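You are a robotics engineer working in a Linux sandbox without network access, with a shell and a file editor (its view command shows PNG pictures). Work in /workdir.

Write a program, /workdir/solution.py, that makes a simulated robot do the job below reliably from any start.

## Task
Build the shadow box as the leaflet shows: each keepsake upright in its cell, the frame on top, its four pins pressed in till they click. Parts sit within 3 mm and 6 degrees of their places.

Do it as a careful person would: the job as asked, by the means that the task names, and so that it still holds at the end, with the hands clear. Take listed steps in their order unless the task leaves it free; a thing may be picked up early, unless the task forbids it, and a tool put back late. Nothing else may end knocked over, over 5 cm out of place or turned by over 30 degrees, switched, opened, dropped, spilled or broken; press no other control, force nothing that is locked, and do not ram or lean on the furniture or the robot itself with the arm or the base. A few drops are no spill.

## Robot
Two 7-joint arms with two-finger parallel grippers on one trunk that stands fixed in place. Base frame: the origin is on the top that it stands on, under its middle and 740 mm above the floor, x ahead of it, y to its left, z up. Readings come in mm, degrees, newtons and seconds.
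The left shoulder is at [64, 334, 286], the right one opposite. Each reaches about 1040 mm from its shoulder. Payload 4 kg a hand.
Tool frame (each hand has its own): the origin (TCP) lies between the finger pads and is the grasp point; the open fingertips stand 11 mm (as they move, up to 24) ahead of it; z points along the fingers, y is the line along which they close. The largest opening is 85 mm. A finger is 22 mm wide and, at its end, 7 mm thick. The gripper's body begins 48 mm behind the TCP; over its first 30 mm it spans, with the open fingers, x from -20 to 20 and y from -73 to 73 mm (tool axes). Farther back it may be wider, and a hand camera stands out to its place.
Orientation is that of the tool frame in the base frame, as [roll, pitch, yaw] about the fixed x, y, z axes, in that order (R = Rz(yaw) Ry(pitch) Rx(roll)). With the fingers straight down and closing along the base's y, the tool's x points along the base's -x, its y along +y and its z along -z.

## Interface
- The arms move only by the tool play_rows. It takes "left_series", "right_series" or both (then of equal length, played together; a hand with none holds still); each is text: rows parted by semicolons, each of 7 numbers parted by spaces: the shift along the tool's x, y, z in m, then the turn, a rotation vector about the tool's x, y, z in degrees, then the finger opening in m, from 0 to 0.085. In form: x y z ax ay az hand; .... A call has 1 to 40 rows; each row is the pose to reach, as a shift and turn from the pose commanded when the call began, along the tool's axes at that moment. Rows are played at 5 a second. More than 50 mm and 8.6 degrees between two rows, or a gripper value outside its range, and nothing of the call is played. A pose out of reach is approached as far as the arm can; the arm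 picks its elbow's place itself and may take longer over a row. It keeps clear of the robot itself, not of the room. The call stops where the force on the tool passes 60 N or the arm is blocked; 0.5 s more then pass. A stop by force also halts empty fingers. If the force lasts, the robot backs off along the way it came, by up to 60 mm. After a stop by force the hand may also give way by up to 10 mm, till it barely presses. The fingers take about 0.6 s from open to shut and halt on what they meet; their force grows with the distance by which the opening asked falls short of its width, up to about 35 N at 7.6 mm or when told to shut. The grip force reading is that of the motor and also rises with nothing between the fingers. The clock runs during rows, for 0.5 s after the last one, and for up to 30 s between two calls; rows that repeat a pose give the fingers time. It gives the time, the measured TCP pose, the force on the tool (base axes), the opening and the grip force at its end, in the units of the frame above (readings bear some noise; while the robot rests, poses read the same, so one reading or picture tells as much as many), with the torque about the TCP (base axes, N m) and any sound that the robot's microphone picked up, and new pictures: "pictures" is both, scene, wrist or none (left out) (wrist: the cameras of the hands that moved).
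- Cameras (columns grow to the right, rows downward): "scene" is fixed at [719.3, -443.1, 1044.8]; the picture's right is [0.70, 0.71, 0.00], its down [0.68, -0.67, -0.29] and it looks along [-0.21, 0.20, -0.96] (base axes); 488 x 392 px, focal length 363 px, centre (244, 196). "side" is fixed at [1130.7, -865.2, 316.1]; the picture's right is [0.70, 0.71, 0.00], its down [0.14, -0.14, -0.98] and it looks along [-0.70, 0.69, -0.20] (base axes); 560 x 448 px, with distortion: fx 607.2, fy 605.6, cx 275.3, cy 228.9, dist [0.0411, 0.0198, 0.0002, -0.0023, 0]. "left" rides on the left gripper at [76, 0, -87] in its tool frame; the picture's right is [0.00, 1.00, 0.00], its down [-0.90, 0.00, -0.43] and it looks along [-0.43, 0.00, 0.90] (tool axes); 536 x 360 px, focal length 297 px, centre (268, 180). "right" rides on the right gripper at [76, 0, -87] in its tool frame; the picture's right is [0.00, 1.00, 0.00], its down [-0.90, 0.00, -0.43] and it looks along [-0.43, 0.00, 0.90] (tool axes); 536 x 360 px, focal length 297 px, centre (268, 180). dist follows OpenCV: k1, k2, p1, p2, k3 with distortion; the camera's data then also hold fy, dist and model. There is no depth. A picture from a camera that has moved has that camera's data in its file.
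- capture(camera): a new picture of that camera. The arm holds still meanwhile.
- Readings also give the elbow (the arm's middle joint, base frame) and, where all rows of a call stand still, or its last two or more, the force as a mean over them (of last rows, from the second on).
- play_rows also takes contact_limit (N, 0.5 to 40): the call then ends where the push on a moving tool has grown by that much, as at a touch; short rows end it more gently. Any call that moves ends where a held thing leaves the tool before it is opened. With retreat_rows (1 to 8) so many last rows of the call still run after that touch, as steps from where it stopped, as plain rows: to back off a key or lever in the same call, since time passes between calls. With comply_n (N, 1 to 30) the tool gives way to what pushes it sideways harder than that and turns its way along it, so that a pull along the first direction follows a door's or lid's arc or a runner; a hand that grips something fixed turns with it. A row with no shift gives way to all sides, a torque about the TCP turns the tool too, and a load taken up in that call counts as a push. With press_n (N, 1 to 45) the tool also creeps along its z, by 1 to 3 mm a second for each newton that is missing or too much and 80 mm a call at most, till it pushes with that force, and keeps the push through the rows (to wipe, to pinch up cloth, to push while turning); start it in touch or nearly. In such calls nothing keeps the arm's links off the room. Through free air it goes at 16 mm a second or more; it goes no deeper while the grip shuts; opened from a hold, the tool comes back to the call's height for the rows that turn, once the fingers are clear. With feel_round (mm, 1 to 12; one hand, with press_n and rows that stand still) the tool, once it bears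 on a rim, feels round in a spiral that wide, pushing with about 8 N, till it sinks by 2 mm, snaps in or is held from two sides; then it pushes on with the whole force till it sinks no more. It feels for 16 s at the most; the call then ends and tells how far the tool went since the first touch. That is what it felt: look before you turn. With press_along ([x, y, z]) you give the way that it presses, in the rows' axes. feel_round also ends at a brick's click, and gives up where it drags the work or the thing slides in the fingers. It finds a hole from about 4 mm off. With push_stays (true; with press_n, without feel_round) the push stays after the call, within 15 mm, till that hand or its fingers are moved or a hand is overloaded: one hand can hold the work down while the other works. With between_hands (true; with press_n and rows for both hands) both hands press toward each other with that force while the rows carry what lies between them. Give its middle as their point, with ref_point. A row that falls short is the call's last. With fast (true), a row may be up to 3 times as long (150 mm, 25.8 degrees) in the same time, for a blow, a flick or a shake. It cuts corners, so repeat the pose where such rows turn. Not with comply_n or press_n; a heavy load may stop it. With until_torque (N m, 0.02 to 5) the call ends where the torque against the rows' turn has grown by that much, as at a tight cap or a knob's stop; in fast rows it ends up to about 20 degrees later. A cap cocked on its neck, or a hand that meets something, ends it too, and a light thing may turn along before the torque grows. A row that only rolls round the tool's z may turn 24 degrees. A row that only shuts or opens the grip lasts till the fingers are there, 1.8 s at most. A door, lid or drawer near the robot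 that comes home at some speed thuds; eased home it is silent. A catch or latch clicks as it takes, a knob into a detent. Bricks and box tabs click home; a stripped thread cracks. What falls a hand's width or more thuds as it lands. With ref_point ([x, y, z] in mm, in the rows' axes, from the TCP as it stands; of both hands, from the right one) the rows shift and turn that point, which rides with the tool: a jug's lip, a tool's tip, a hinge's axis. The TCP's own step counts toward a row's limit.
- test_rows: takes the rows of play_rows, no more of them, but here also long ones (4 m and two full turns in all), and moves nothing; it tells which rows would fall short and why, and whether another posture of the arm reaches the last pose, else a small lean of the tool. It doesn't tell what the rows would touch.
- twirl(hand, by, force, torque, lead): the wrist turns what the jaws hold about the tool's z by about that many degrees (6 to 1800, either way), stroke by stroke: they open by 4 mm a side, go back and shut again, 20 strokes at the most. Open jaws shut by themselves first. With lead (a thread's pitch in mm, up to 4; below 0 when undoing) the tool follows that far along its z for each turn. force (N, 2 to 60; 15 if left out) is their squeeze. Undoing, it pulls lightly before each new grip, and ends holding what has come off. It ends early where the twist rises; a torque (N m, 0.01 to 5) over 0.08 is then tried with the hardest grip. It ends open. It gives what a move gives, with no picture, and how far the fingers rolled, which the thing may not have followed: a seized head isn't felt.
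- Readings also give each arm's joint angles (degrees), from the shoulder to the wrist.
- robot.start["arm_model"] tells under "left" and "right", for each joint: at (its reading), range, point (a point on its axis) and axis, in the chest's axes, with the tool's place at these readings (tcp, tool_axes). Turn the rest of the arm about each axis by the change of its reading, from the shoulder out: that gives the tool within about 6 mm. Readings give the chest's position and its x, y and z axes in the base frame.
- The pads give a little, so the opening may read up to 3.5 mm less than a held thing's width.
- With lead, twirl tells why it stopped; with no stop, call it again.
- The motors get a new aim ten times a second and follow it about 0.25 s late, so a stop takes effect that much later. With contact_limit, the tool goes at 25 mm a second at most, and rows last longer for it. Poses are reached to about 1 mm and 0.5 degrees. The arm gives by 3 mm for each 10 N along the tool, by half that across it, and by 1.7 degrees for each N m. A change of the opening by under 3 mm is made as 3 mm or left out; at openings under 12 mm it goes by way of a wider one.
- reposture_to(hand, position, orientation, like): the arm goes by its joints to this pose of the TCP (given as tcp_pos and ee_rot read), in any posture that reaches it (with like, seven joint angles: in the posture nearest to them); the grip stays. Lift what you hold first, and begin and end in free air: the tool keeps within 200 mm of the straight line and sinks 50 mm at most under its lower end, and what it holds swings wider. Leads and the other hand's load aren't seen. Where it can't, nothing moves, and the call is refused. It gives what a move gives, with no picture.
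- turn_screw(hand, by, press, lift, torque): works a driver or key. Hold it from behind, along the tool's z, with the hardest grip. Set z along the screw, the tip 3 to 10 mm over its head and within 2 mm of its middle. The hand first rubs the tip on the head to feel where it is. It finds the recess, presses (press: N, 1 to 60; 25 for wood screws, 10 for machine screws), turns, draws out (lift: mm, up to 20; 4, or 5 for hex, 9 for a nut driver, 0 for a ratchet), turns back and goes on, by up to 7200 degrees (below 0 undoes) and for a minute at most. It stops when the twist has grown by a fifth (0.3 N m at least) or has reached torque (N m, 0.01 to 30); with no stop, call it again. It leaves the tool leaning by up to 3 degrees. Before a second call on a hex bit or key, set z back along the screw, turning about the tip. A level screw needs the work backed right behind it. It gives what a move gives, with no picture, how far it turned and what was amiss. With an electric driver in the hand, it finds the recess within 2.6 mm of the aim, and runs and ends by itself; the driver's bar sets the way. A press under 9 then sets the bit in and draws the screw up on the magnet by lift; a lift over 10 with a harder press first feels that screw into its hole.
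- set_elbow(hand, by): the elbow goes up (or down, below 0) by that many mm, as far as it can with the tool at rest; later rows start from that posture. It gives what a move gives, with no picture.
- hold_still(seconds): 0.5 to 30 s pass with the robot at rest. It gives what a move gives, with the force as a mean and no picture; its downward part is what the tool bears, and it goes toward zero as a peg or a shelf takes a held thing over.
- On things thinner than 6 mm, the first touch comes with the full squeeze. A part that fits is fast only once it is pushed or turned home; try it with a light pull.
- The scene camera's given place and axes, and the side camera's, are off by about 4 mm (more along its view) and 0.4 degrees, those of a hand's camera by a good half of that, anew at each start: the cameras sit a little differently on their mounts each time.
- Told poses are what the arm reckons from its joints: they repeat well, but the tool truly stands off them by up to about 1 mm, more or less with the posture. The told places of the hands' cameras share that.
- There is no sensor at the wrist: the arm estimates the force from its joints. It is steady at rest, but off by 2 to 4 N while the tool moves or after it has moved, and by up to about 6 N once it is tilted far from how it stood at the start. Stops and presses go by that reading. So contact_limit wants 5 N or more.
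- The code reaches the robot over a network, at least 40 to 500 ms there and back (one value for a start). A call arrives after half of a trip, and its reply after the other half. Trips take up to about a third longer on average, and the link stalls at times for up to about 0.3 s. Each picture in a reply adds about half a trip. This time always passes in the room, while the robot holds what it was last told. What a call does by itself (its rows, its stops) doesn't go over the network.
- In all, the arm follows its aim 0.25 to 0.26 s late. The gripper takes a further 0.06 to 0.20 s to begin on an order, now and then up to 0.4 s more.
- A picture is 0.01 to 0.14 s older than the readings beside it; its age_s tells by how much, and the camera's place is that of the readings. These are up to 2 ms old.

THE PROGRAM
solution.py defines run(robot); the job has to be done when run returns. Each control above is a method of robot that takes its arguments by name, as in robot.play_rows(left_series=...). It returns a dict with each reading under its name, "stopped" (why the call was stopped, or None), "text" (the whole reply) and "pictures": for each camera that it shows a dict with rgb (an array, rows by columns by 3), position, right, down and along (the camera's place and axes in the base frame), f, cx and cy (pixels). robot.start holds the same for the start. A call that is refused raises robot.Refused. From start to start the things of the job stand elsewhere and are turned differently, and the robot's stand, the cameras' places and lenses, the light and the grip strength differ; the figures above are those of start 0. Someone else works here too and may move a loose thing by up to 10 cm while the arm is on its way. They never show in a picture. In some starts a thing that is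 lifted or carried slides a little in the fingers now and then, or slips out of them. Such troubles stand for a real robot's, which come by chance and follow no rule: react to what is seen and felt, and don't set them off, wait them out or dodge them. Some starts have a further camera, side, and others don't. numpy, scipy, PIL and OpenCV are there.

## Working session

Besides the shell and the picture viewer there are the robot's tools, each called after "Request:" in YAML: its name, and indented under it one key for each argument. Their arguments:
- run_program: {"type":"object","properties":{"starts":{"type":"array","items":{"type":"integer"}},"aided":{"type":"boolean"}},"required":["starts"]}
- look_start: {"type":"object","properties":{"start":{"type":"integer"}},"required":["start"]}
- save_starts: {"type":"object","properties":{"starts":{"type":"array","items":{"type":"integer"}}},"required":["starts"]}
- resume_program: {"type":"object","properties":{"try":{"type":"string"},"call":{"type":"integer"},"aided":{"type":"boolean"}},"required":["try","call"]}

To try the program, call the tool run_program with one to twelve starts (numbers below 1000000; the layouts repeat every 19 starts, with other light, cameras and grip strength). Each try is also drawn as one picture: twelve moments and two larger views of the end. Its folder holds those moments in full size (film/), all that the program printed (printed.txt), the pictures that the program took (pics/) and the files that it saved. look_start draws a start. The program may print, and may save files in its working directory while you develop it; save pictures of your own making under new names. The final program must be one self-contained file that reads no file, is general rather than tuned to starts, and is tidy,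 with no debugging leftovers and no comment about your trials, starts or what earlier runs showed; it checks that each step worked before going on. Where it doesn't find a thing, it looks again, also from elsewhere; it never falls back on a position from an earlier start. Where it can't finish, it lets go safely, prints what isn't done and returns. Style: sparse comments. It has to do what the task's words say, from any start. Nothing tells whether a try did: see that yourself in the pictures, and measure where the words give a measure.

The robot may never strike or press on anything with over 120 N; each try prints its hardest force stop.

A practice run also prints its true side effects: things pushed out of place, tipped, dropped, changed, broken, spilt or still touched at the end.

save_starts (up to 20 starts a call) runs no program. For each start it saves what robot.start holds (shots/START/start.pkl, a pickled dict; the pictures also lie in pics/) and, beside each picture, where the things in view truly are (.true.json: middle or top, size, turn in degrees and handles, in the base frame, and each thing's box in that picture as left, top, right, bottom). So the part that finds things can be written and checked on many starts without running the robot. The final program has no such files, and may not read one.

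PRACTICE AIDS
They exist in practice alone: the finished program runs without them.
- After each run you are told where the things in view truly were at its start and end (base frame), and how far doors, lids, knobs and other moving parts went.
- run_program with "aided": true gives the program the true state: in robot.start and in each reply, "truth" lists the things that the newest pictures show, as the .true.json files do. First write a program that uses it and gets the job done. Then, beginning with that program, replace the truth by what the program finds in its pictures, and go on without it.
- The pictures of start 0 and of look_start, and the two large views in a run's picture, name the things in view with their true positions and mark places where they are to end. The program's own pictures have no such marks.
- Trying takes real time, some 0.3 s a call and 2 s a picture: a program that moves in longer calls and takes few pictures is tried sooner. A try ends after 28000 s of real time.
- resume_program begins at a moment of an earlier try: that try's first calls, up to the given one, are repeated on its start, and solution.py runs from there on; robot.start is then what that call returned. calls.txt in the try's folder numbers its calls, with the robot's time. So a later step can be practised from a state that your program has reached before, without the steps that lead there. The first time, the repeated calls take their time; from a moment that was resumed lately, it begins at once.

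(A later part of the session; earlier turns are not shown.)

```bash
cd /workdir && cat src/e_bench.py
```

```text
# ---------------------------------------------------------------- the bench

STATIONS = [("right", READY["right"], 85), ("right", READY["right"], 0),
            ("right", shift(560, -180, 330) @ pointing(180, 20), 85),
            ("right", shift(750, -180, 330) @ pointing(180, 20), 85),
            ("left", shift(260, -60, 310) @ pointing(90, 20), 85),
            ("left", shift(260, 100, 330) @ pointing(90, 20), 85)]
Box = namedtuple("Box", "top x y")


def around(T, by):
    return T[0, 3] - by, T[0, 3] + by, T[1, 3] - by, T[1, 3] + by


def covers(box, point):
    return (np.abs(apply(inv(box.top), point)[:2]) < (box.x, box.y)).all()


class Bench:
    """The two arms, what they have seen, and where the case stands."""

    def __init__(self, robot):
        self.robot = robot
        self.left, self.right = Arm(robot, "left"), Arm(robot, "right")
        self.working = self.right
        self.posts = np.array([self.left.chain.points[0, :2], self.right.chain.points[0, :2], (0, 0)])
        self.views = {}
        self.case = self.board = self.source = None
        self.top, self.height, self.carry = CASE, RIM, 92.
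        self.pinned, self.loose = [], []
        self.planned, self.failed = [], []

    def use(self, arm):
        """Only one arm is over the bench at a time, and it works with its elbow up."""
        if arm is not self.working:
            self.working.travel(READY[self.working.side], self.carry + 60)
            self.working.travel(PARKED[self.working.side])
            self.working = arm
            arm.travel(READY[arm.side])
        if abs(arm.q[2]) > 60:
            log('  reposture', arm.side, arm.q)
            arm.travel(READY[arm.side], self.carry + 60, exactly=False)
            arm.reposture(READY[arm.side])

    # ---- room to move

    def boxes(self):
        """The board, its bar, the case and the frame's rails: the middle of the top, half length and half width."""
        rails = [Box(at_height(self.case, self.height) @ shift(x, y), width / 2, height / 2)
                 for x, y, width, height in (FRAME.rails if self.top is FRAME else ())]
        return [Box(self.board, 125, 142), Box(self.board @ shift(0, 122.5, BAR_TOP - BOARD_TOP), 100, 12),
                Box(self.case, 99, 87)] + rails

    def level(self, point):
        return max([0] + [box.top[2, 3] for box in self.boxes() if covers(box, point)])

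    def clash(self, T, opening, others=()):
        """How deep the open fingers would reach into what stands about."""
        corners = apply(T, finger_corners(opening))
        depth = 0.
        for top, x, y in chain(self.boxes(), others):
            p = apply(inv(top), corners)
            depth = max(depth, np.min([x + 1 - np.abs(p[:, 0]), y + 1 - np.abs(p[:, 1]), -p[:, 2]], 0).max())
        return depth

    def effort(self, arm, T):
        """Strain, and nearness of the hand to the robot's posts, the bench, the leaflet and the pins that are in."""
        guards = apply(T, GUARD[:, :3])
        gaps = norm(guards[:, None, :2] - self.posts, axis=2) - GUARD[:, 3:] - 52
        gap = (gaps + np.maximum(guards[:, 2:] - 380, 0)).min()
        centres, radii = guards[:len(HAND)], HAND[:, 3]
        low = 50 - (centres[:, 2] - radii).min()
        back = (centres[:, 1] + radii - 0.5 * centres[:, 2])[centres[:, 0] + radii > 240].max(initial=0)
        heads = min([30] + [(norm(centres - apply(self.case, (*HOLES[k], 20)), axis=1) - radii).min() for k in self.pinned])
        if gap < 0 or low > 25:
            return np.inf
        return arm.chain.strain(T) + max(0, 20 - gap) / 6 + max(0, low) / 4 + back / 25 + (30 - heads) / 6

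    def choose(self, options):
        """Of options (cost, arm, grasp, goals), the cheapest that the robot can reach; what has failed costs more."""
        def price(option):
            return option[0] + 3 * sum(norm(between(T, option[3][0])) < 14 for T in self.failed)

        options = sorted((option for option in options if option[0] < np.inf), key=price)
        for arm in dict.fromkeys(option[1] for option in options):
            self.use(arm)
            best, least = None, np.inf
            for option in [option for option in options if option[1] is arm][:8]:
                grasp, goals = option[2:]
                cost = price(option) + (arm.detour(goals, self.carry, grasp.width + 8) if price(option) < least else 0)
                if cost < least:
                    best, least = (grasp, goals), cost
            if best:
                log('  plan', arm.side, least, best[0].cost, best[0].width)
                self.planned = best[1][:1]
                return best
        raise Setback("it is out of reach")

    # ---- looking

    def scan(self, order=range(len(STATIONS))):
        """Fresh views of the bench, from one place after another."""
        for k in order:
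            side, station, opening = STATIONS[k]
            arm = getattr(self, side)
            self.use(arm)
            arm.travel(station, self.carry + 60, exactly=False)
            arm.grip(opening)
            self.views[k] = arm.look()
            if k == 0 and self.board is not None:
                self.find_board([self.views[k]])
            yield self.views[k]

    def vantage(self, arm, point, distance, yaws, lean, row):
        """A pose for looking at the point, swung about it as far as the arm's reach asks."""
        x, y = unit(point[:2] - arm.chain.points[0, :2])
        best, least = None, np.inf
        for swing in (0, -8, 8, -16, 16, -24, 24, -32, 32):
            for yaw in yaws if abs(swing) / 10 < least else ():
                T = arm.camera_on(point, distance, turn(-y * swing, x * swing) @ pointing(yaw, lean), row)
                cost = self.effort(arm, T) + abs(swing) / 10 + norm(between(arm.aim, T)[3:]) / 200
                if cost < least:
                    best, least = T, cost
        if best is None:
            raise Setback("its place cannot be looked at")
        return best

    def look_at(self, point, distance, yaws=range(0, 360, 30), lean=20, row=130, opening=85):
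        arm = self.working
        arm.travel(self.vantage(arm, point, distance, yaws, lean, row), self.carry, opening, exactly=False)
        return arm.look()

    def mask(self, view, point):
        """Hides the bar and the case in a view of the point, unless it lies on them."""
        for box in self.boxes()[1:3]:
            if not covers(box, point):
                view.hide(apply(box.top, prism(rectangle(2 * box.x, 2 * box.y), 10 - box.top[2, 3], 0)), margin=1)

    def find_case(self):
        for _ in self.scan():
            if len(self.views) >= 4:
                views = list(self.views.values())
                fits = [Fit(CASE, views, guess, [9, 9, 1, .05, .05, 4])
                        for guess in search(CASE, views, BENCH, RIM, 3., range(-45, 135, 2), 5)]
                best = max(fits, key=lambda f: f.count)
                log('case', info(best.pose), best.share)
                if best.share > 0.4:
                    self.case = levelled(best.pose, RIM)
                    return
        raise Setback("it is not to be seen")

    def find_board(self, views):
        guesses = search(BOARD, views, BENCH, BOARD_TOP, 3., range(-44, 45, 2))
        best = max((Fit(BOARD, views, guess, [9, 9, .1, .05, .05, 4]) for guess in guesses), key=lambda f: f.count)
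        log('board', info(best.pose), best.share, best.count)
        if best.share > 0.5 or self.board is None:
            self.board = levelled(best.pose, BOARD_TOP)

    def calibrate(self, arm):
        self.use(arm)
        ahead = 180 + arm.chain.bearing(self.case @ DOWN)
        self.follow_case(self.look_at(self.case[:3, 3], 260, [ahead], 15, 140))
        views = [self.look_at(self.case[:3, 3], distance, [ahead + yaw], lean, 140)
                 for yaw, lean, distance in ((0, 10, 240), (80, 0, 220), (-80, 0, 220), (20, -15, 200))]
        case = levelled(calibrate(arm, CASE, views, levelled(self.case, RIM)), RIM)
        fits = [Fit(CASE, [view], case, [2, 2, 1, .05, .05, 1], (4, 2)) for view in views]
        log('calibrated', info(case), between(np.eye(4), arm.correction), [(round(float(f.share), 2), round(apart(f.pose, case), 2)) for f in fits])
        if any(fit.share < 0.6 or apart(fit.pose, case) > 1.5 for fit in fits):
            arm.correction = np.eye(4)
            raise Setback("the views of the case do not agree")
        self.case, arm.gain = case, arm.gain * CASE.balance(views, case)

    def see_case(self, view, within=0):
        """Follows the case in this view, or searches for it within that many mm. False if too little of it shows."""
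        for k in self.pinned:
            view.hide(apply(self.case, prism(disc(8, *HOLES[k]), 10, 36)))
        fit = Fit(self.top, [view], levelled(self.case, self.height), [3, 3, 0.7, .05, .05, 2])
        if within and fit.share < 0.8:
            yaws = yaw_of(self.case) + np.arange(-60, 61, 2)
            for guess in search(self.top, [view], around(self.case, within), self.height, 2., yaws, 3):
                other = Fit(self.top, [view], guess, [5, 5, 0.7, .05, .05, 3])
                fit = other if other.count > 1.15 * fit.count else fit
        log('  case moved', between(self.case, raised(fit.pose, RIM - self.height))[[0, 1, 2, 5]], fit.share, fit.count, fit.doubt[[0, 1, 5]])
        if fit.share < 0.7 or fit.count < (80 if within else 25) or fit.doubt[:2].max() > 0.5:
            return False
        self.case = raised(fit.pose, RIM - self.height)
        return True

    def follow_case(self, view, hidden=lambda view: None):
        """As see_case, but rises for a wider view if need be. True if the case stands where it stood."""
        before = self.case
        if self.see_case(view):
            return norm(between(before, self.case)) < 4
        for distance, swing in ((270, 0), (340, 0), (400, 0), (340, 50), (340, -50)):
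            yaw = yaw_of(view.tool @ DOWN) + swing
            wide = self.look_at(self.case[:3, 3], distance, [yaw, yaw - 60, yaw + 60], 15, 110, None)
            hidden(wide)
            if self.see_case(wide, 240):
                return False
        raise Setback("the case is not to be seen")

    # ---- handling

    def take(self, goal, width, play, squeeze=9., bulky=False):
        """Down round a thing of this width, with so much play between the fingers, and up with it."""
        arm = self.working
        arm.move(raised(goal, 22), width + play, stride=6)
        if not arm.move(goal, stride=4, contact_limit=8):
            st(arm, 'in the way')
            if norm(between(arm.at, goal)) > 4:
                raise Setback("something is in the way of the fingers")
        found = arm.grip(width - squeeze)
        st(arm, 'gripped')
        if not -min(4.5, width / 2) < found - width < 2:
            raise Setback("it was not gripped")
        self.source, gripped, arm.bulky = arm.aim, arm.at, bulky
        if not arm.rise(arm.aim[2, 3] + 16, 4):
            raise Setback("it did not come up")
        return gripped

    def hover(self, place, held=np.eye(4), part=None, check=None):
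        """Brings a held part to a place in the case's axes, sees both at once, and tells its pose in the hand."""
        def hide_part(view):
            for body in part.bodies if part else ():
                view.hide(apply(view.tool @ held, body))

        arm = self.working
        for _ in range(5):
            goal = self.case @ place @ inv(held)
            arm.travel(goal, self.carry if apart(goal, arm.aim) > 70 else 0)
            view = arm.look()
            if part:
                fit = part.in_hand(view, held)
                log('  in hand', between(view.tool @ held, fit.pose), fit.share, fit.count, arm.width)
                if fit.share < 0.4:
                    raise Setback("it does not sit in the fingers as it should")
                held = inv(view.tool) @ fit.pose
            hide_part(view)
            if (check and check(view)) or self.follow_case(view, hide_part):
                return held
        raise Setback("the case does not stay in sight")

    def release(self, opening):
        arm = self.working
        arm.grip(opening)
        self.source, arm.bulky = None, False
        arm.rise(max(arm.aim[2, 3] + 25, 80), 6)

    def recover(self):
        """Puts back what is still held, clears the hand and forgets where the loose things were."""
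        arm = self.working
        st(arm, 'recover')
        self.views, self.loose = {}, []
        self.failed, self.planned = self.failed + self.planned, []
        if self.source is not None and arm.width > arm.opening + 0.6:
            if apart(arm.aim, self.source) > 5:
                arm.travel(raised(self.source, 16), self.carry)
            arm.move(self.source, stride=2, contact_limit=6)
        self.release(max(arm.width + 5, arm.opening))

    def rest(self):
        self.working.travel(READY[self.working.side], self.carry + 60, exactly=False)
```

```bash
cd /workdir && cat src/f_job.py
```

```text
# ---------------------------------------------------------------- the job

class Job(Bench):

    def __init__(self, robot):
        super().__init__(robot)
        self.rack = None
        self.pressed, self.false = 0, []

    def steps(self):
        return [("finding the case", self.begin),
                ("setting up the left camera", partial(self.calibrate, self.left)),
                ("setting up the right camera", partial(self.calibrate, self.right)),
                ("finding the kit", self.survey),
                *(("a long divider", partial(self.fit_divider, LONG, shift(0, y))) for y in (GROOVE_Y, -GROOVE_Y)),
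                *(("a short divider", partial(self.fit_divider, SHORT, shift(x) @ turn(z=90))) for x in (GROOVE_X, -GROOVE_X)),
                *(("the " + tile.name, partial(self.fit_tile, tile, cell)) for tile, cell in zip(TILES, CELLS)),
                ("the frame", self.fit_frame),
                *(("a pin", self.fit_pin) for _ in HOLES)]

    def begin(self):
        self.left.move(at_height(self.left.aim, 380))
        self.left.reposture(PARKED["left"])
        self.right.reposture(READY["right"])
        self.working = self.right
        self.find_case()

    def survey(self):
        list(self.scan([k for k in range(4) if k not in self.views]))
        self.find_board([self.views[0], self.views[1]])
        strips = search(Divider(140, 18), [self.views[2], self.views[3]], BENCH, RACK_TOP, 2., range(-90, 90, 3), 4)
        self.rack = np.median([T[:3, 3] for T in strips], 0) - [0, 0, 10]
        log('rack', self.rack)

    # ---- dividers

    def find_divider(self, length):
        for yaw, distance in ((270, 220), (90, 220), (270, 320), (90, 320)):
            view = self.look_at(self.rack, distance, [yaw], -3, 150)
            self.mask(view, self.rack)
            found = standing_dividers(view, around(shift(*self.rack), distance / 2))
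            log('dividers', [(n, info(T)) for n, T in found])
            for n, T in found:
                if n == length:
                    return T
        raise Setback("it is not to be seen")

    def fit_divider(self, length, slot):
        arm, part = self.right, Divider(length)
        self.use(arm)
        standing = self.find_divider(length)
        grasp = shift(length / 2 - 75, 0, -11) @ pointing(180, 20) @ shift(z=-fingertip(3))
        standing = min((standing @ turn(z=a) for a in (0, 180)), key=lambda T: self.effort(arm, T @ grasp))
        arm.travel(raised(standing @ grasp, 30), self.carry, 18)
        fit = Fit(Divider(length, 18), [arm.look()], standing, [1, 2, .1, .1, .1, 1])
        log('  seen', between(standing, fit.pose), fit.share, fit.count)
        if fit.share < 0.5:
            raise Setback("it is no longer where it was")
        self.take(fit.pose @ grasp, 3, 15)
        arm.move(raised(arm.aim, 14), stride=6)
        slot = min((slot @ turn(z=a) for a in (0, 180)), key=lambda S: self.effort(arm, self.case @ S @ grasp))
        held = inv(grasp)
        for attempt in range(6):
            held = self.square_up(held, pose(slot[:3, 3] * 3.16, slot[:3, :3]))
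            held = self.hover(slot @ shift(-5, 7, 32), held, part)
            if self.lower_divider(self.case @ slot, held, (-1) ** attempt):
                return self.release(16)
            arm.move(at_height(arm.aim, self.carry), stride=4)
        raise Setback("it does not go into its grooves")

    def square_up(self, held, wall):
        """Presses the divider flat on a wall of the case, as it may have slid or turned in the fingers."""
        arm = self.working
        self.hover(wall @ shift(z=26 + 18), held)
        if arm.move(self.case @ wall @ shift(z=26 - 12) @ inv(held), stride=3, contact_limit=12):
            raise Setback("it does not come down on the case")
        st(arm, 'on wall %.1f' % ((arm.at @ held)[2, 3] - RIM - 26))
        pressed = raised(arm.aim, -4)
        arm.play([pressed @ shift(z=18) @ turn(y=a) @ shift(z=-18) for a in (0, 2.4, 2.4, -2, -2, 1.5, 1.5, -1, -1, .5, 0, 0)])
        st(arm, 'rocked %.1f' % ((arm.at @ held)[2, 3] - RIM - 26))
        arm.play([raised(arm.at, -0.7)] * 2)
        st(arm, 'eased %.1f' % ((arm.at @ held)[2, 3] - RIM - 26))
        held = inv(arm.at) @ levelled(arm.at @ held, RIM + 26)
        arm.move(raised(arm.aim, 7), stride=4)
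        return held

    def lower_divider(self, slot, held, side):
        """Rolled, one bottom edge finds both grooves and draws the loose case into line."""
        arm = self.working

        def tool(across, height, roll):
            return slot @ shift(0, side * across, height) @ turn(-side * roll) @ shift(0, -side * 1.5, 26) @ inv(held)

        arm.move(tool(-0.3, 2, 14))
        arm.through([tool(0.3, -1.5, 14), tool(3, -2.2, 14), tool(3, -2.6, 7), tool(2.6, -3.6, 0)], 0.8, 1.5)
        st(arm, 'entered')
        if arm.at[2, 3] - arm.aim[2, 3] > 1.8:
            return False
        arm.through([tool(1.9, -6, 0)], 0.8, 1.5)
        arm.move(tool(1.9, -31.5, 0), stride=2, contact_limit=8)
        st(arm, 'down %.1f' % ((arm.at @ held)[2, 3] - WALL))
        return (arm.at @ held)[2, 3] < WALL + 1.5

    # ---- tiles

    def locate(self, tile):
        known = [self.views[k] for k in (0, 1, 2) if k in self.views]
        for views, levels in chain([(known, [9])] if known else [], (([view], [9, 36]) for view in self.scan())):
            fit = max((tile.spot(view, BENCH, levels, 2., [5, 5, 1, 1, 1, 8]) for view in views), key=lambda f: f.score)
            log('  located', info(fit.pose), fit.score)
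            if fit.score > 0.25:
                return fit.pose
        raise Setback("it is not to be seen")

    def entry(self, cell, toward, height, tilt):
        """The tile over its cell, dipped and shifted toward the cell's outer corner; in the case's axes."""
        x, y = np.where(cell[:2, 3] < 0, -1, 1)
        return at_height(cell, WALL - RIM + 2.5 + height) @ shift(x * toward, y * toward) @ turn(-y * tilt, x * tilt)

    def plan_tile(self, tile, T, cell):
        """The grasp, by either arm, that takes the tile and sets it in its cell with the least effort."""
        options = []
        for arm, grasp in product((self.right, self.left), tile.grasps):
            goals = [P @ grasp.pose for P in (T, self.case @ self.entry(cell, 0, 14, 7), self.case @ cell)]
            cost = grasp.cost + 0.5 * (arm is self.left) + 0.3 * (arm is not self.working) + self.effort(arm, goals[0])
            if cost < np.inf:
                cost += self.clash(goals[0], grasp.width + 8) + fall(cell, grasp.pose, grasp.width) / 10
                options.append((cost + max(self.effort(arm, goal) for goal in goals[1:]), arm, grasp, goals))
        return self.choose(options)[0]

    def take_tile(self, tile, T, cell):
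        for _ in range(5):
            grasp = self.plan_tile(tile, T, cell)
            arm, over = self.working, raised(T @ grasp.pose, 35)
            arm.travel(over, self.carry if apart(over, arm.aim) > 30 else 0, 70)
            view, slack = arm.look(), [3, 3, 4, 8, 8, 6]
            self.mask(view, T[:3, 3])
            fit = tile.match([view], T, slack)
            if fit.score < 0.6:
                other = tile.spot(view, around(T, 70), [T[2, 3] - 5, T[2, 3] + 3], 1., slack)
                fit = max(fit, other, key=lambda f: f.score)
            log('  seen', info(fit.pose), fit.score, fit.likeness, fit.share)
            if fit.score < 0.25:
                raise Setback("it is no longer where it was")
            if tile.name == "spool" and abs(between(T, fit.pose)[5]) > 90:
                fit.pose = fit.pose @ turn(z=180)
            change, T = between(T, fit.pose), fit.pose
            if norm(change[:3]) < 5 and norm(change[3:]) < 5:
                play = next((play for play in (12, 8) if self.clash(T @ grasp.pose, grasp.width + play) == 0), 5)
                self.take(T @ grasp.pose, grasp.width, play)
                return grasp
        raise Setback("its place cannot be made out")

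    def set_tile(self, tile, cell, grasp):
        arm, held = self.working, inv(grasp.pose)
        for _ in range(5):
            held = self.hover(self.entry(cell, -2, 17, 7), held, tile)
            stops = [self.case @ self.entry(cell, *stop) @ inv(held)
                     for stop in ((-2, 11, 7), (-2, 3, 7), (0.8, 2.5, 7), (0.8, -5, 0), (0, -7, 0))]
            arm.move(stops[0], stride=3)
            entered = arm.through(stops[1:], 1.5, 2, contact_limit=6)
            st(arm, 'entered')
            if entered:
                drop = max(fall(cell, inv(held), grasp.width), 0.5)
                arm.move(raised(self.case @ cell, min(drop, 16.5)) @ inv(held), stride=3, contact_limit=6)
                st(arm, 'down %.0f' % drop)
                return self.release(grasp.width + 4)
            arm.move(raised(arm.aim, 14), stride=3)
        raise Setback("it does not go into its cell")

    def seated(self, tile, cell):
        view = self.look_at((self.case @ cell)[:3, 3], 170)
        self.see_case(view)
        fit = Fit(tile, [view], self.case @ cell, [1, 1, .3, .3, .3, 1.5], (3, 2))
        log('  seated', between(self.case @ cell, fit.pose)[[0, 1, 5]], fit.share, tile.likeness([view], fit.pose), tile.likeness([view], fit.pose @ turn(z=180)))
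        return tile.likeness([view], fit.pose) > 0.45

    def fit_tile(self, tile, cell):
        T = self.locate(tile)
        if norm(between(self.case @ cell, T)) < 6 and self.seated(tile, cell):
            return
        self.set_tile(tile, cell, self.take_tile(tile, T, cell))
        if not self.seated(tile, cell):
            raise Setback("it does not lie in its cell")

    # ---- frame

    def find_frame(self):
        for view in self.scan((3, 2, 0, 4)):
            fit = FRAME.spot(view, BENCH, (27, 49, 15))
            log('frame', info(fit.pose), fit.score)
            if fit.score > 0.4:
                self.use(self.right)
                view = self.look_at(fit.pose[:3, 3], 230, lean=15, row=140)
                fit = FRAME.match(view, fit.pose, [4, 4, 3, 2, 2, 3])
                log('frame', info(fit.pose), fit.score)
                if fit.score > 0.4:
                    return view, fit.pose
        raise Setback("it is not to be seen")

    def take_frame(self):
        """Takes the frame by one rail; tells the grasp and the frame's seat in the case's axes."""
        view, T = self.find_frame()
        arm, options = self.right, []
        for grasp, a in product(FRAME.grasps, (0, 180)):
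            goals = [T @ grasp.pose, self.case @ flat(0, 0, 12, a) @ grasp.pose]
            cost = grasp.cost + sum(self.effort(arm, goal) for goal in goals) + self.clash(goals[0], 27)
            options.append((cost + norm(between(*goals)[3:]) / 90, arm, grasp, goals))
        grasp, goals = self.choose(options)
        arm.travel(raised(goals[0], 25), self.carry, 85)
        close = arm.look()
        if Fit(FRAME, [close], T, [1, 1, .5, .2, .2, .5]).share < 0.5:
            raise Setback("it is no longer where it was")
        self.take(Fit(FRAME, [close, view], T, [2, 2, 1, .5, .5, 2]).pose @ grasp.pose, grasp.width, 11)
        return grasp, inv(self.case) @ goals[1] @ inv(grasp.pose)

    def fit_frame(self):
        """Tilted a little, one corner of the lip finds its corner of the case first."""
        grasp, seat = self.take_frame()
        arm = self.working
        rail, ahead = np.round(grasp.pose[:2, 3] / 90), np.round(grasp.pose[:2, 0])
        held = self.hover(seat @ shift(*(35 * ahead - 24 * rail), 20), inv(grasp.pose), FRAME)
        x, y = rail + ahead
        corner = shift(86 * x, 74 * y, -15)
        stops = [self.case @ seat @ shift(x * toward, y * toward, height) @ corner @ turn(-y * tilt, x * tilt) @ inv(held @ corner)
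                 for toward, height, tilt in ((-2.5, 14, 1.5), (-2.5, 6, 1.5), (-2.5, 1.2, 1.5), (1.5, 1.2, 1.5), (0.5, 0.5, 0), (0, -0.5, 0))]
        arm.through(stops[:2], 6, 2)
        arm.through(stops[2:], 0.8, 0.4)
        st(arm, 'down')
        self.release(grasp.width + 11)
        view = self.look_at(self.case[:3, 3], 230, lean=15, row=140)
        fit = FRAME.match(view, self.case @ shift(z=12), [3, 3, 2, 1.5, 1.5, 2])
        heights = apply(fit.pose, lifted(HOLES, 0))[:, 2]
        log('  frame on', between(self.case, fit.pose), fit.score, heights)
        if fit.score < 0.4 or heights.max() > RIM + 13.5 or apart(fit.pose, self.case) > 8:
            raise Setback("it does not sit in the case")
        self.top, self.height, self.case = FRAME, heights.mean(), levelled(fit.pose, RIM)

    # ---- pins

    def pin_views(self):
        """The glass comes last, as brass keepsakes show through it."""
        for view in self.scan((0, 1, 4, 5, 2, 3)):
            view.hide(apply(self.case, prism(rectangle(200, 176), -RIM, 25)))
            yield view
        self.use(self.right)
        view = self.look_at(self.case[:3, 3], 200, lean=15, row=140)
        self.see_case(view)
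        yield view

    def find_pin(self):
        """A loose pin as seen from close by, and that view."""
        views = self.pin_views()
        while True:
            while not self.loose:
                view = next(views, None)
                if view is None:
                    self.false = []
                    raise Setback("no loose pin is to be seen")
                self.loose = [fit for fit in pins_in(view, BENCH, self.level) if all(apart(fit.pose, T) > 12 for T in self.false)]
                log('pins', [(f.part.standing, *f.pose[:3, 3].round().tolist(), round(heading_of(f.pose)), round(float(f.score), 2)) for f in self.loose])
            fit = self.loose.pop(0)
            self.false.append(fit.pose)
            self.plan_pin(fit)
            close, view = self.look_at_pin(fit)
            if close:
                self.false.pop()
                return close, view

    def look_at_pin(self, fit):
        view = self.look_at(apply(fit.pose, (0, 0, 2)), 125)
        found = pins_in(view, around(fit.pose, 30), self.level)
        log('  close', [(f.part.standing, *f.pose[:3, 3].round(1).tolist(), round(heading_of(f.pose)), round(float(f.score), 2)) for f in found])
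        return min((f for f in found if f.score > 0.55), key=lambda f: apart(f.pose, fit.pose), default=None), view

    def plan_pin(self, fit):
        """A grasp that brings the pin to a free hole, or one that lays it out for such a grasp."""
        T, standing = fit.pose, fit.part.standing
        others = [Box(levelled(other.pose, other.pose[2, 3] + 12), 10, 10) for other in self.loose if apart(other.pose, T) > 8]
        holes = [(0, self.case @ flat(*HOLES[k], 22, a)) for k in range(4) if k not in self.pinned for a in range(0, 360, 20)]
        options = []
        for inserting in (True,) if standing else (True, False):
            takes, ends = [], holes if inserting else self.layouts()
            for arm, grasp in product((self.right, self.left), pin_grasps(standing, inserting)):
                if arm is self.right or standing or not inserting:
                    cost = grasp.cost + (arm is self.left) + 3 * self.clash(T @ grasp.pose, grasp.width + 4, others)
                    takes.append((cost + self.effort(arm, T @ grasp.pose), arm, grasp))
            for cost, arm, grasp in sorted(takes, key=lambda take: take[0])[:6]:
                if cost < np.inf:
                    costs = [cost + extra + self.effort(arm, P @ grasp.pose) + self.outward(P @ grasp.pose) * inserting for extra, P in ends]
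                    options += [(costs[k], arm, grasp, [T @ grasp.pose, ends[k][1] @ grasp.pose]) for k in np.argsort(costs)[:2]]
        return self.choose(options)

    def outward(self, T):
        """From 0, where the hand's camera faces the case's middle, to 1."""
        facing = apply(T, (0, 0, 20)) - apply(T, (76, 0, -87))
        return (1 - unit(facing[:2]) @ unit((self.case - T)[:2, 3])) / 2

    def layouts(self):
        """Costs and poses of a pin laid on the board for the right hand."""
        spots = [apply(self.board, (x, y, 6.5)) for x, y in product((20, 60), (-40, 0, 40))]
        spot = max(spots, key=lambda p: min([60] + [norm(p - fit.pose[:3, 3]) for fit in self.loose]) + p[0] / 10)
        grasp = pin_grasps(False, True)[0].pose
        return [(4 + self.effort(self.right, P @ grasp), P) for P in (lying(spot, a) for a in range(0, 360, 30))]

    def take_pin(self, fit, view):
        """Tells the pin's pose in the hand and where it is to go."""
        grasp, goals = self.plan_pin(fit)
        arm, pin = self.working, fit.part
        arm.travel(raised(goals[0], 30), self.carry, 60)
        close = arm.look()
        slack = [2, 2, .5, .1, .1, .1] if pin.standing else [1.5, 2, 2, 5, 3, .1]
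        T = Fit(pin, [view, close] if view.arm is arm else [close], fit.pose, slack, (6, 3, 2, 2)).pose
        log('  two views', between(fit.pose, T), pin.overlap(close, brass_in(close), T))
        if pin.overlap(close, brass_in(close), T) < 0.45:
            raise Setback("it is no longer where it was")
        resting = at_height(T, BAR_TOP) if pin.standing else lying(apply(T, (0, 0, 5.5)), heading_of(T))
        return inv(self.take(resting @ grasp.pose, grasp.width, 5)) @ T, goals[1] @ inv(grasp.pose)

    def see_hole(self, k, view):
        hole = at_height(self.case, self.height) @ shift(*HOLES[k])
        fit = Fit(HOLE, [view], hole, [2, 2, .01, .01, .01, .01], (6, 3, 2))
        log('  hole', between(hole, fit.pose)[:2], fit.share, fit.count)
        if fit.share < 0.7 or fit.count < 8 or apart(fit.pose, hole) > 3:
            return False
        self.case = shift(*(fit.pose - hole)[:2, 3]) @ self.case
        return True

    def insert_pin(self, held, end):
        arm, end = self.working, inv(self.case) @ end
        k = norm(HOLES - end[:2, 3], axis=1).argmin()
        square = turn(z=-np.degrees(np.arctan2(held[1, 0], held[1, 1])))
        held, touching = held @ square, flat(*HOLES[k], self.height - RIM + 19, yaw_of(end)) @ square
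        for _ in range(4):
            held = self.hover(raised(touching, 12), held, LYING, partial(self.see_hole, k))
            goal = self.case @ touching @ inv(held)
            arm.move(raised(goal, 2), stride=3)
            arm.move(raised(goal, -13), stride=1.5, contact_limit=14)
            st(arm, 'in %.1f' % (goal[2, 3] - arm.at[2, 3]))
            if arm.at[2, 3] < goal[2, 3] - 4:
                self.pinned.append(k)
                return self.release(22)
            arm.move(raised(goal, 8), stride=3)
        raise Setback("it does not go into its hole")

    def press_pin(self, k):
        """Shut fingers press the head down, harder step by step, till it clicks."""
        arm = self.working
        ways = [shift(*HOLES[k], self.height - RIM + 12) @ pointing(yaw) @ shift(z=-fingertip(0)) for yaw in range(0, 360, 20)]
        home = min(ways, key=lambda T: self.effort(arm, self.case @ T) + 2 * self.outward(self.case @ T)
                   + norm(between(arm.aim, self.case @ T)[3:]) / 200)
        arm.move(at_height(arm.aim, max(arm.aim[2, 3], 120)), 0)
        self.hover(raised(home, 36))
        home = self.case @ home
        arm.move(raised(home, 16), stride=6)
        for depth in range(8, 24, 3):
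            arm.play(arm.line(raised(home, -depth), stride=2) + [raised(home, -depth)] * 2)
            left, clicked = arm.at[2, 3] - home[2, 3], "snap" in arm.reply["text"]
            st(arm, 'pressed %.1f' % left)
            if clicked or left < 0.5 or arm.force[2] > 48 or arm.reply["stopped"]:
                break
        arm.move(raised(home, 30), stride=4)
        if left < -4 and not clicked:
            self.pinned.remove(k)
            raise Setback("it is not in its hole")
        if left >= 0.5 and not clicked:
            raise Setback("it does not click")

    def fit_pin(self):
        for _ in range(4):
            if len(self.pinned) > self.pressed:
                self.press_pin(self.pinned[-1])
                self.pressed += 1
                return
            fit, view = self.find_pin()
            held, end = self.take_pin(fit, view)
            if tilt_of(end) < 45:
                self.insert_pin(held, end)
            else:
                self.lay_pin(held, end)
                fit.pose = end
                self.loose.insert(0, fit)
        raise Setback("it cannot be brought to a hole")

    def lay_pin(self, held, end):
        arm = self.working
        arm.travel(raised(end @ inv(held), 12), self.carry)
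        arm.move(end @ inv(held), stride=2, contact_limit=6)
        st(arm, 'laid')
        self.release(arm.width + 8)


def succeeds(robot, name, task):
    try:
        task()
        return True
    except (Setback, robot.Refused) as setback:
        print(f"{name}: {setback}")
        log('SETBACK', name, setback)
        return False


def work(job, steps):
    robot, failures = job.robot, 0
    while steps and failures < 5:
        log('STEP', steps[0][0], job.working.reply['time'])
        if succeeds(robot, *steps[0]):
            steps, failures = steps[1:], 0
            checkpoint(job, len(steps))
        else:
            failures += 1
            succeeds(robot, "clearing the hand", job.recover)
    succeeds(robot, "raising the hand", job.rest)
    print("Not done: " + ", ".join(name for name, _ in steps) if steps else "The shadow box is built.")


def run(robot):
    job = Job(robot)
    work(job, job.steps())
```

```bash
cd /workdir && cat dev.py build.py ed.py lib.py t8.py t9.py inhand.py; ls
```

```text
# ---- dev
import pickle, sys
np.set_printoptions(precision=2, suppress=True, linewidth=200, legacy='1.25')
def info(T): return np.round([*T[:3, 3], yaw_of(T), tilt_of(T)], 1)
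def log(*a): open('log.txt', 'a').write(' '.join(f'{x:.2f}' if isinstance(x, (float, np.floating)) else str(x) for x in a) + '\n')
_look = Arm.look
NV = [0]
def _kept(self):
    view = _look(self)
    f = sys._getframe(1)
    name = f.f_code.co_name
    if name in ('look_at', 'hover', 'scan'): name = f.f_back.f_code.co_name + '/' + name
    name = f'{NV[0]} {name}'
    log(f'    #{name}', self.side[0], 'call', getattr(self.robot, 'n', 0)); NV[0] += 1
    pickle.dump(dict(name=name, rgb=view.rgb.astype(np.uint8), told=view.told, f=view.f, side=self.side,
        mount=self.mount, corr=self.correction, width=self.width, gain=self.gain), open('views.pkl', 'ab'))
    return view
Arm.look = _kept
_read = Arm.read
def _traced(self, reply):
    _read(self, reply)
    extra = [l for l in reply['text'].split('\n') if l.split(':')[0].replace('left_', '').replace('right_', '') not in
             ('time', 'tcp_pos', 'ee_rot', 'force', 'moment', 'grip_width', 'grip_force', 'joint angles', 'elbow', 'chest position', 'chest axes', 'stops so far', 'mean force') and 'joints allow' not in l]
    open('trace.txt', 'a').write(f"{getattr(self.robot, 'n', 0)} {reply['time']} {self.side} at {self.at[:3,3]} rot {reply[self.side+'_ee_rot']} q {self.q} F {self.force} w {self.width} {extra}\n")
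Arm.read = _traced
def st(a, n=''):
    r = a.reply
    log('  ', n, 'at', a.at[:3, 3], 'err', between(a.aim, a.at).round(1), 'F', a.force, 'w', a.width, (r['stopped'] or '')[:70], [l[:90] for l in r['text'].split('\n') if 'reach' in l or 'sound' in l or 'hear' in l] or '')
class Counting:
    """dev: counts calls so that checkpoints can be resumed"""
    def __init__(self, robot, n=0): self.r, self.n = robot, n
    def __getattr__(self, k):
        v = getattr(self.r, k)
        if k in ('start', 'Refused'): return v
        def f(**kw):
            self.n += 1
            return v(**kw)
        return f
def checkpoint(job, name):
    d = dict(job.__dict__); d['left'], d['right'] = dict(job.left.__dict__), dict(job.right.__dict__); d['working'] = job.working.side
    d['views'], d['loose'] = {}, []
    d.pop('top'); d.pop('robot')
    for s in ('left', 'right'): d[s].pop('reply'); d[s].pop('chain'); d[s].pop('robot')
    pickle.dump((job.robot.n, d), open(f'cp_{name}.pkl', 'wb')); log('    cp', name, 'call', job.robot.n)
def restore(robot, run, name):
    import glob
    n, d = pickle.load(open(glob.glob(f'/workdir/runs/{run}*/cp_{name}.pkl')[0], 'rb'))
    job = Job.__new__(Job); job.__dict__.update(d); job.robot = Counting(robot, n)
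    for s in ('left', 'right'):
        a = Arm.__new__(Arm); a.__dict__.update(d[s]); a.robot = job.robot; a.chain = Chain(robot.start, s); a.reply = robot.start; setattr(job, s, a)
    job.working = getattr(job, d['working']); job.views = {}
    job.top = FRAME if job.height > RIM else CASE
    return job
def resume(robot, run, left, count=99):
    job = restore(robot, run, left)
    work(job, job.steps()[-left:][:count])
_run = run
def run(robot): _run(Counting(robot))
import sys,glob,re
src=''.join(open(p).read() for p in sorted(glob.glob('/workdir/src/*.py')))
if len(sys.argv)==1:
    src=''.join(l for l in src.splitlines(True) if not re.match(r'\s*(log|st|checkpoint)\(',l))
open('/workdir/solution.py','w').write(src+''.join(open(p).read() for p in sys.argv[1:]))
import runpy; runpy.run_path('/workdir/solution.py')
def sub(path, old, new, n=1):
    path='/workdir/src/'+{'a':'a_geometry.py','b':'b_arm.py','c':'c_vision.py','d':'d_parts.py','e':'e_bench.py','f':'f_job.py'}[path]
    s=open(path).read()
    assert s.count(old)>=1, (path, old)
    assert n==0 or s.count(old)==1, ('many', old)
    open(path,'w').write(s.replace(old,new))
import glob,pickle,types
for _p in sorted(glob.glob('/workdir/src/*.py'))+['/workdir/dev.py']: exec(compile(open(_p).read(),_p,'exec'))
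from mont import mont
def load(run):
    out=[];arms={}
    f=open(glob.glob(f'/workdir/runs/{run}*')[0]+'/views.pkl','rb')
    while True:
        try: d=pickle.load(f)
        except EOFError: break
        if d["side"]: out.append(mkview(d))
    return out
def mkview(d):
    T=d['told']; h,w=d['rgb'].shape[:2]
    a=d['side'] and types.SimpleNamespace(side=d['side'],mount=d['mount'],correction=d['corr'],width=d['width'],gain=d.get('gain',np.ones(3,np.float32)),load=[])
    v=View(dict(rgb=d['rgb'],f=d['f'],cx=w/2,cy=h/2,position=T[:3,3],right=T[:3,0],down=T[:3,1],along=T[:3,2]),a); v.name=d['name']; v.d=d
    return v
def show(v,fits=(),s=2,mask=False,crop=None):
    im=cv2.resize(v.rgb.clip(0,255).astype(np.uint8)[...,::-1].copy(),None,fx=s,fy=s,interpolation=cv2.INTER_CUBIC).copy()
    if mask:
        m=cv2.resize(v.free,None,fx=s,fy=s,interpolation=0); cv2.drawContours(im,cv2.findContours(m,cv2.RETR_LIST,1)[0],-1,(255,0,255),1)
    for f in fits:
        for m in f.marks:
            if m.view is v and len(m.points):
                e=m.errors(f.pose)[0]
                for p,ee,ss in zip(v.project(apply(f.pose,m.points)),e,m.strength):
                    cv2.circle(im,tuple(int(x) for x in (p+.5)*s),1,(0,255,0) if abs(ee)<.8 and ss>.5 else (0,0,255),-1)
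    if crop is not None: im=im[int(crop[1]*s):int(crop[3]*s),int(crop[0]*s):int(crop[2]*s)].copy()
    cv2.putText(im,str(getattr(v,'name','')),(3,12),0,0.4,(0,255,255),1)
    return im
import json
def truth(i):
    seen={}
    for f in glob.glob(f'/workdir/shots/{i%19}/pics/*.true.json'):
        for t in json.load(open(f))['things']: seen[t['name']]=t
    return seen
from lib import *
import sys
ims=[]
for a in sys.argv[2:]:
    r,ks=a.split(':'); vs=load(r)
    ims+=[show(vs[int(k)],s=1) for k in ks.split(',')]
mont(ims,'v/a.png',int(sys.argv[1]))
from lib import *
import sys
ims=[]
for a in sys.argv[2:]:
    r,k,c=a.split(':'); v=load(r)[int(k)]; c=[int(x) for x in c.split(',')]
    ims.append(show(v,s=c[4] if len(c)>4 else 2,crop=c[:4]))
mont(ims,'v/a.png',int(sys.argv[1]))
from lib import *
import re
def cases(run):
    d=glob.glob(f'/workdir/runs/{run}*')[0]; L=open(d+'/log.txt').read().split('\n'); vs=load(run)
    tr={int(l.split()[0]):l for l in open(d+'/trace.txt')}
    out=[];name=None;seen=None;call=None;first=False
    for l in L:
        if l.startswith('STEP'): name=l.split()[2]
        m=re.match(r'\s+#(\d+) take_tile \w call (\d+)',l)
        if m: call=int(m.group(2)); first=True
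        if l.startswith('  seen') and call: seen=[float(x) for x in re.search(r'\[(.*?)\]',l).group(1).split()]
        m=re.match(r'\s+#(\d+) set_tile/hover',l)
        if m and first:
            first=False
            t=tr[call+3]; at=[float(x) for x in re.search(r'at \[(.*?)\]',t).group(1).split()]; rot=eval(re.search(r'rot (\[.*?\])',t).group(1))
            tool=pose(at,Rotation.from_euler('xyz',rot,degrees=True).as_matrix())
            tile=[x for x in TILES if x.name==name][0]
            T=flat(*seen[:4])
            g=min(tile.grasps,key=lambda g:norm(between(T@g.pose,tool)))
            out.append((tile,vs[int(m.group(1))],inv(g.pose),seen))
    return out
def draw(im,v,T,col,s,crop):
    p=(v.project(apply(T,lifted(rectangle(54,46),0)))+.5-crop[:2])*s
    cv2.polylines(im,[np.int32(p*16)],True,col,1,cv2.LINE_AA,4)
if __name__=='__main__':
    import sys
    ims=[]
    for a in sys.argv[1:]:
        r,ns=a.split(':')
        for tile,v,held,seen in cases(r):
            if tile.name in ns.split(','):
                f=tile.in_hand(v,held); print(r,tile.name,seen,between(v.tool@held,f.pose),f.share,f.count)
                c=np.array([180,135,356,290]); im=show(v,[f],3,crop=c); draw(im,v,v.tool@held,(255,0,255),3,c); ims.append(im)
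    mont(ims,'v/a.png',2)
__pycache__
base.py
build.py
dev.py
e1.py
ed.py
exp.py
inhand.py
kin.py
lf.py
lg.py
lib.py
mont.py
ortho.py
pics
runs
shots
solution.py
src
src_ctx3
src_ctx4
src_ctx5
start0
t1.py
t2.py
t3.py
t4.py
t5.py
t6.py
t7.py
t8.py
t9.py
tiles.pkl
trace.txt
tt.py
v
```

```bash
cd /workdir && cp -r src src_ctx6 && ls runs | tail -50; for d in runs/034*; do echo == $d; grep -h SETBACK $d/log.txt | cut -c1-140 | head -12; done
```

```text
014_start11
015_start11
016_start11
017_start11
018_start11
019_start11
020_start11
021_start0
021_start16
022_start0
022_start10
022_start16
022_start17
022_start2
022_start7
023_start16
024_start16
025_start16
026_start16
027_start16
028_start17
029_start17
030_start17
031_start17
032_start17
033_start17
034_start12
034_start13
034_start14
034_start15
034_start18
034_start19
034_start3
034_start4
034_start5
034_start6
034_start8
034_start9
035_start0
036_start6
037_start5
038_start6
039_start6
040_start6
041_start5
042_start0
042_start16
042_start24
042_start25
042_start8
== runs/034_start12
SETBACK a long divider it does not go into its grooves
SETBACK a long divider it is not to be seen
SETBACK a long divider it is not to be seen
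SETBACK a long divider it is not to be seen
SETBACK a long divider it is not to be seen
== runs/034_start13
SETBACK the lighthouse it does not lie in its cell
SETBACK the lighthouse it is no longer where it was
SETBACK the lighthouse it is no longer where it was
SETBACK the lighthouse it is no longer where it was
SETBACK the lighthouse it is no longer where it was
== runs/034_start14
SETBACK a pin it is not in its hole
SETBACK a pin stopped in row 9 (right hand): the held thing left the tool; the commanded pose is now the measured one
== runs/034_start15
SETBACK a long divider it is no longer where it was
SETBACK a long divider it is no longer where it was
SETBACK a long divider it does not go into its grooves
SETBACK a long divider it is not to be seen
SETBACK a long divider it is not to be seen
SETBACK a long divider it is not to be seen
SETBACK a long divider it is not to be seen
SETBACK a long divider it is not to be seen
== runs/034_start18
SETBACK a short divider the case is not to be seen
SETBACK a short divider the case is not to be seen
SETBACK a short divider it is no longer where it was
SETBACK a short divider the case is not to be seen
SETBACK a short divider it does not sit in the fingers as it should
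== runs/034_start19
SETBACK the star it was not gripped
SETBACK the boat the left hand did not get where it was sent
SETBACK the boat the left hand did not get where it was sent
SETBACK the boat the left hand did not get where it was sent
SETBACK the boat the left hand did not get where it was sent
SETBACK the boat the left hand did not get where it was sent
== runs/034_start3
SETBACK a long divider it does not come down on the case
SETBACK the compass it does not lie in its cell
SETBACK the compass it is no longer where it was
SETBACK the compass it is not to be seen
SETBACK the compass it is not to be seen
SETBACK the compass it is no longer where it was
== runs/034_start4
SETBACK a long divider it is no longer where it was
SETBACK a long divider it does not go into its grooves
SETBACK a long divider it is not to be seen
SETBACK a long divider it is not to be seen
SETBACK a long divider it is not to be seen
SETBACK a long divider it is not to be seen
== runs/034_start5
SETBACK a pin it cannot be brought to a hole
SETBACK a pin it does not go into its hole
SETBACK a pin it cannot be brought to a hole
SETBACK a pin it cannot be brought to a hole
SETBACK a pin it cannot be brought to a hole
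SETBACK a pin it cannot be brought to a hole
SETBACK a pin something is in the way of the fingers
== runs/034_start6
SETBACK the frame it is no longer where it was
SETBACK the frame it does not sit in the case
SETBACK a pin the case does not stay in sight
SETBACK a pin something is in the way of the fingers
SETBACK a pin something is in the way of the fingers
SETBACK a pin something is in the way of the fingers
SETBACK a pin something is in the way of the fingers
== runs/034_start8
SETBACK the boat it did not come up
SETBACK the boat the left hand did not get where it was sent
SETBACK the boat the left hand did not get where it was sent
SETBACK the boat the left hand did not get where it was sent
SETBACK the boat the left hand did not get where it was sent
== runs/034_start9
SETBACK a long divider it is not to be seen
SETBACK a long divider it is not to be seen
SETBACK a long divider it is not to be seen
SETBACK a long divider it is not to be seen
SETBACK a long divider it is not to be seen
```

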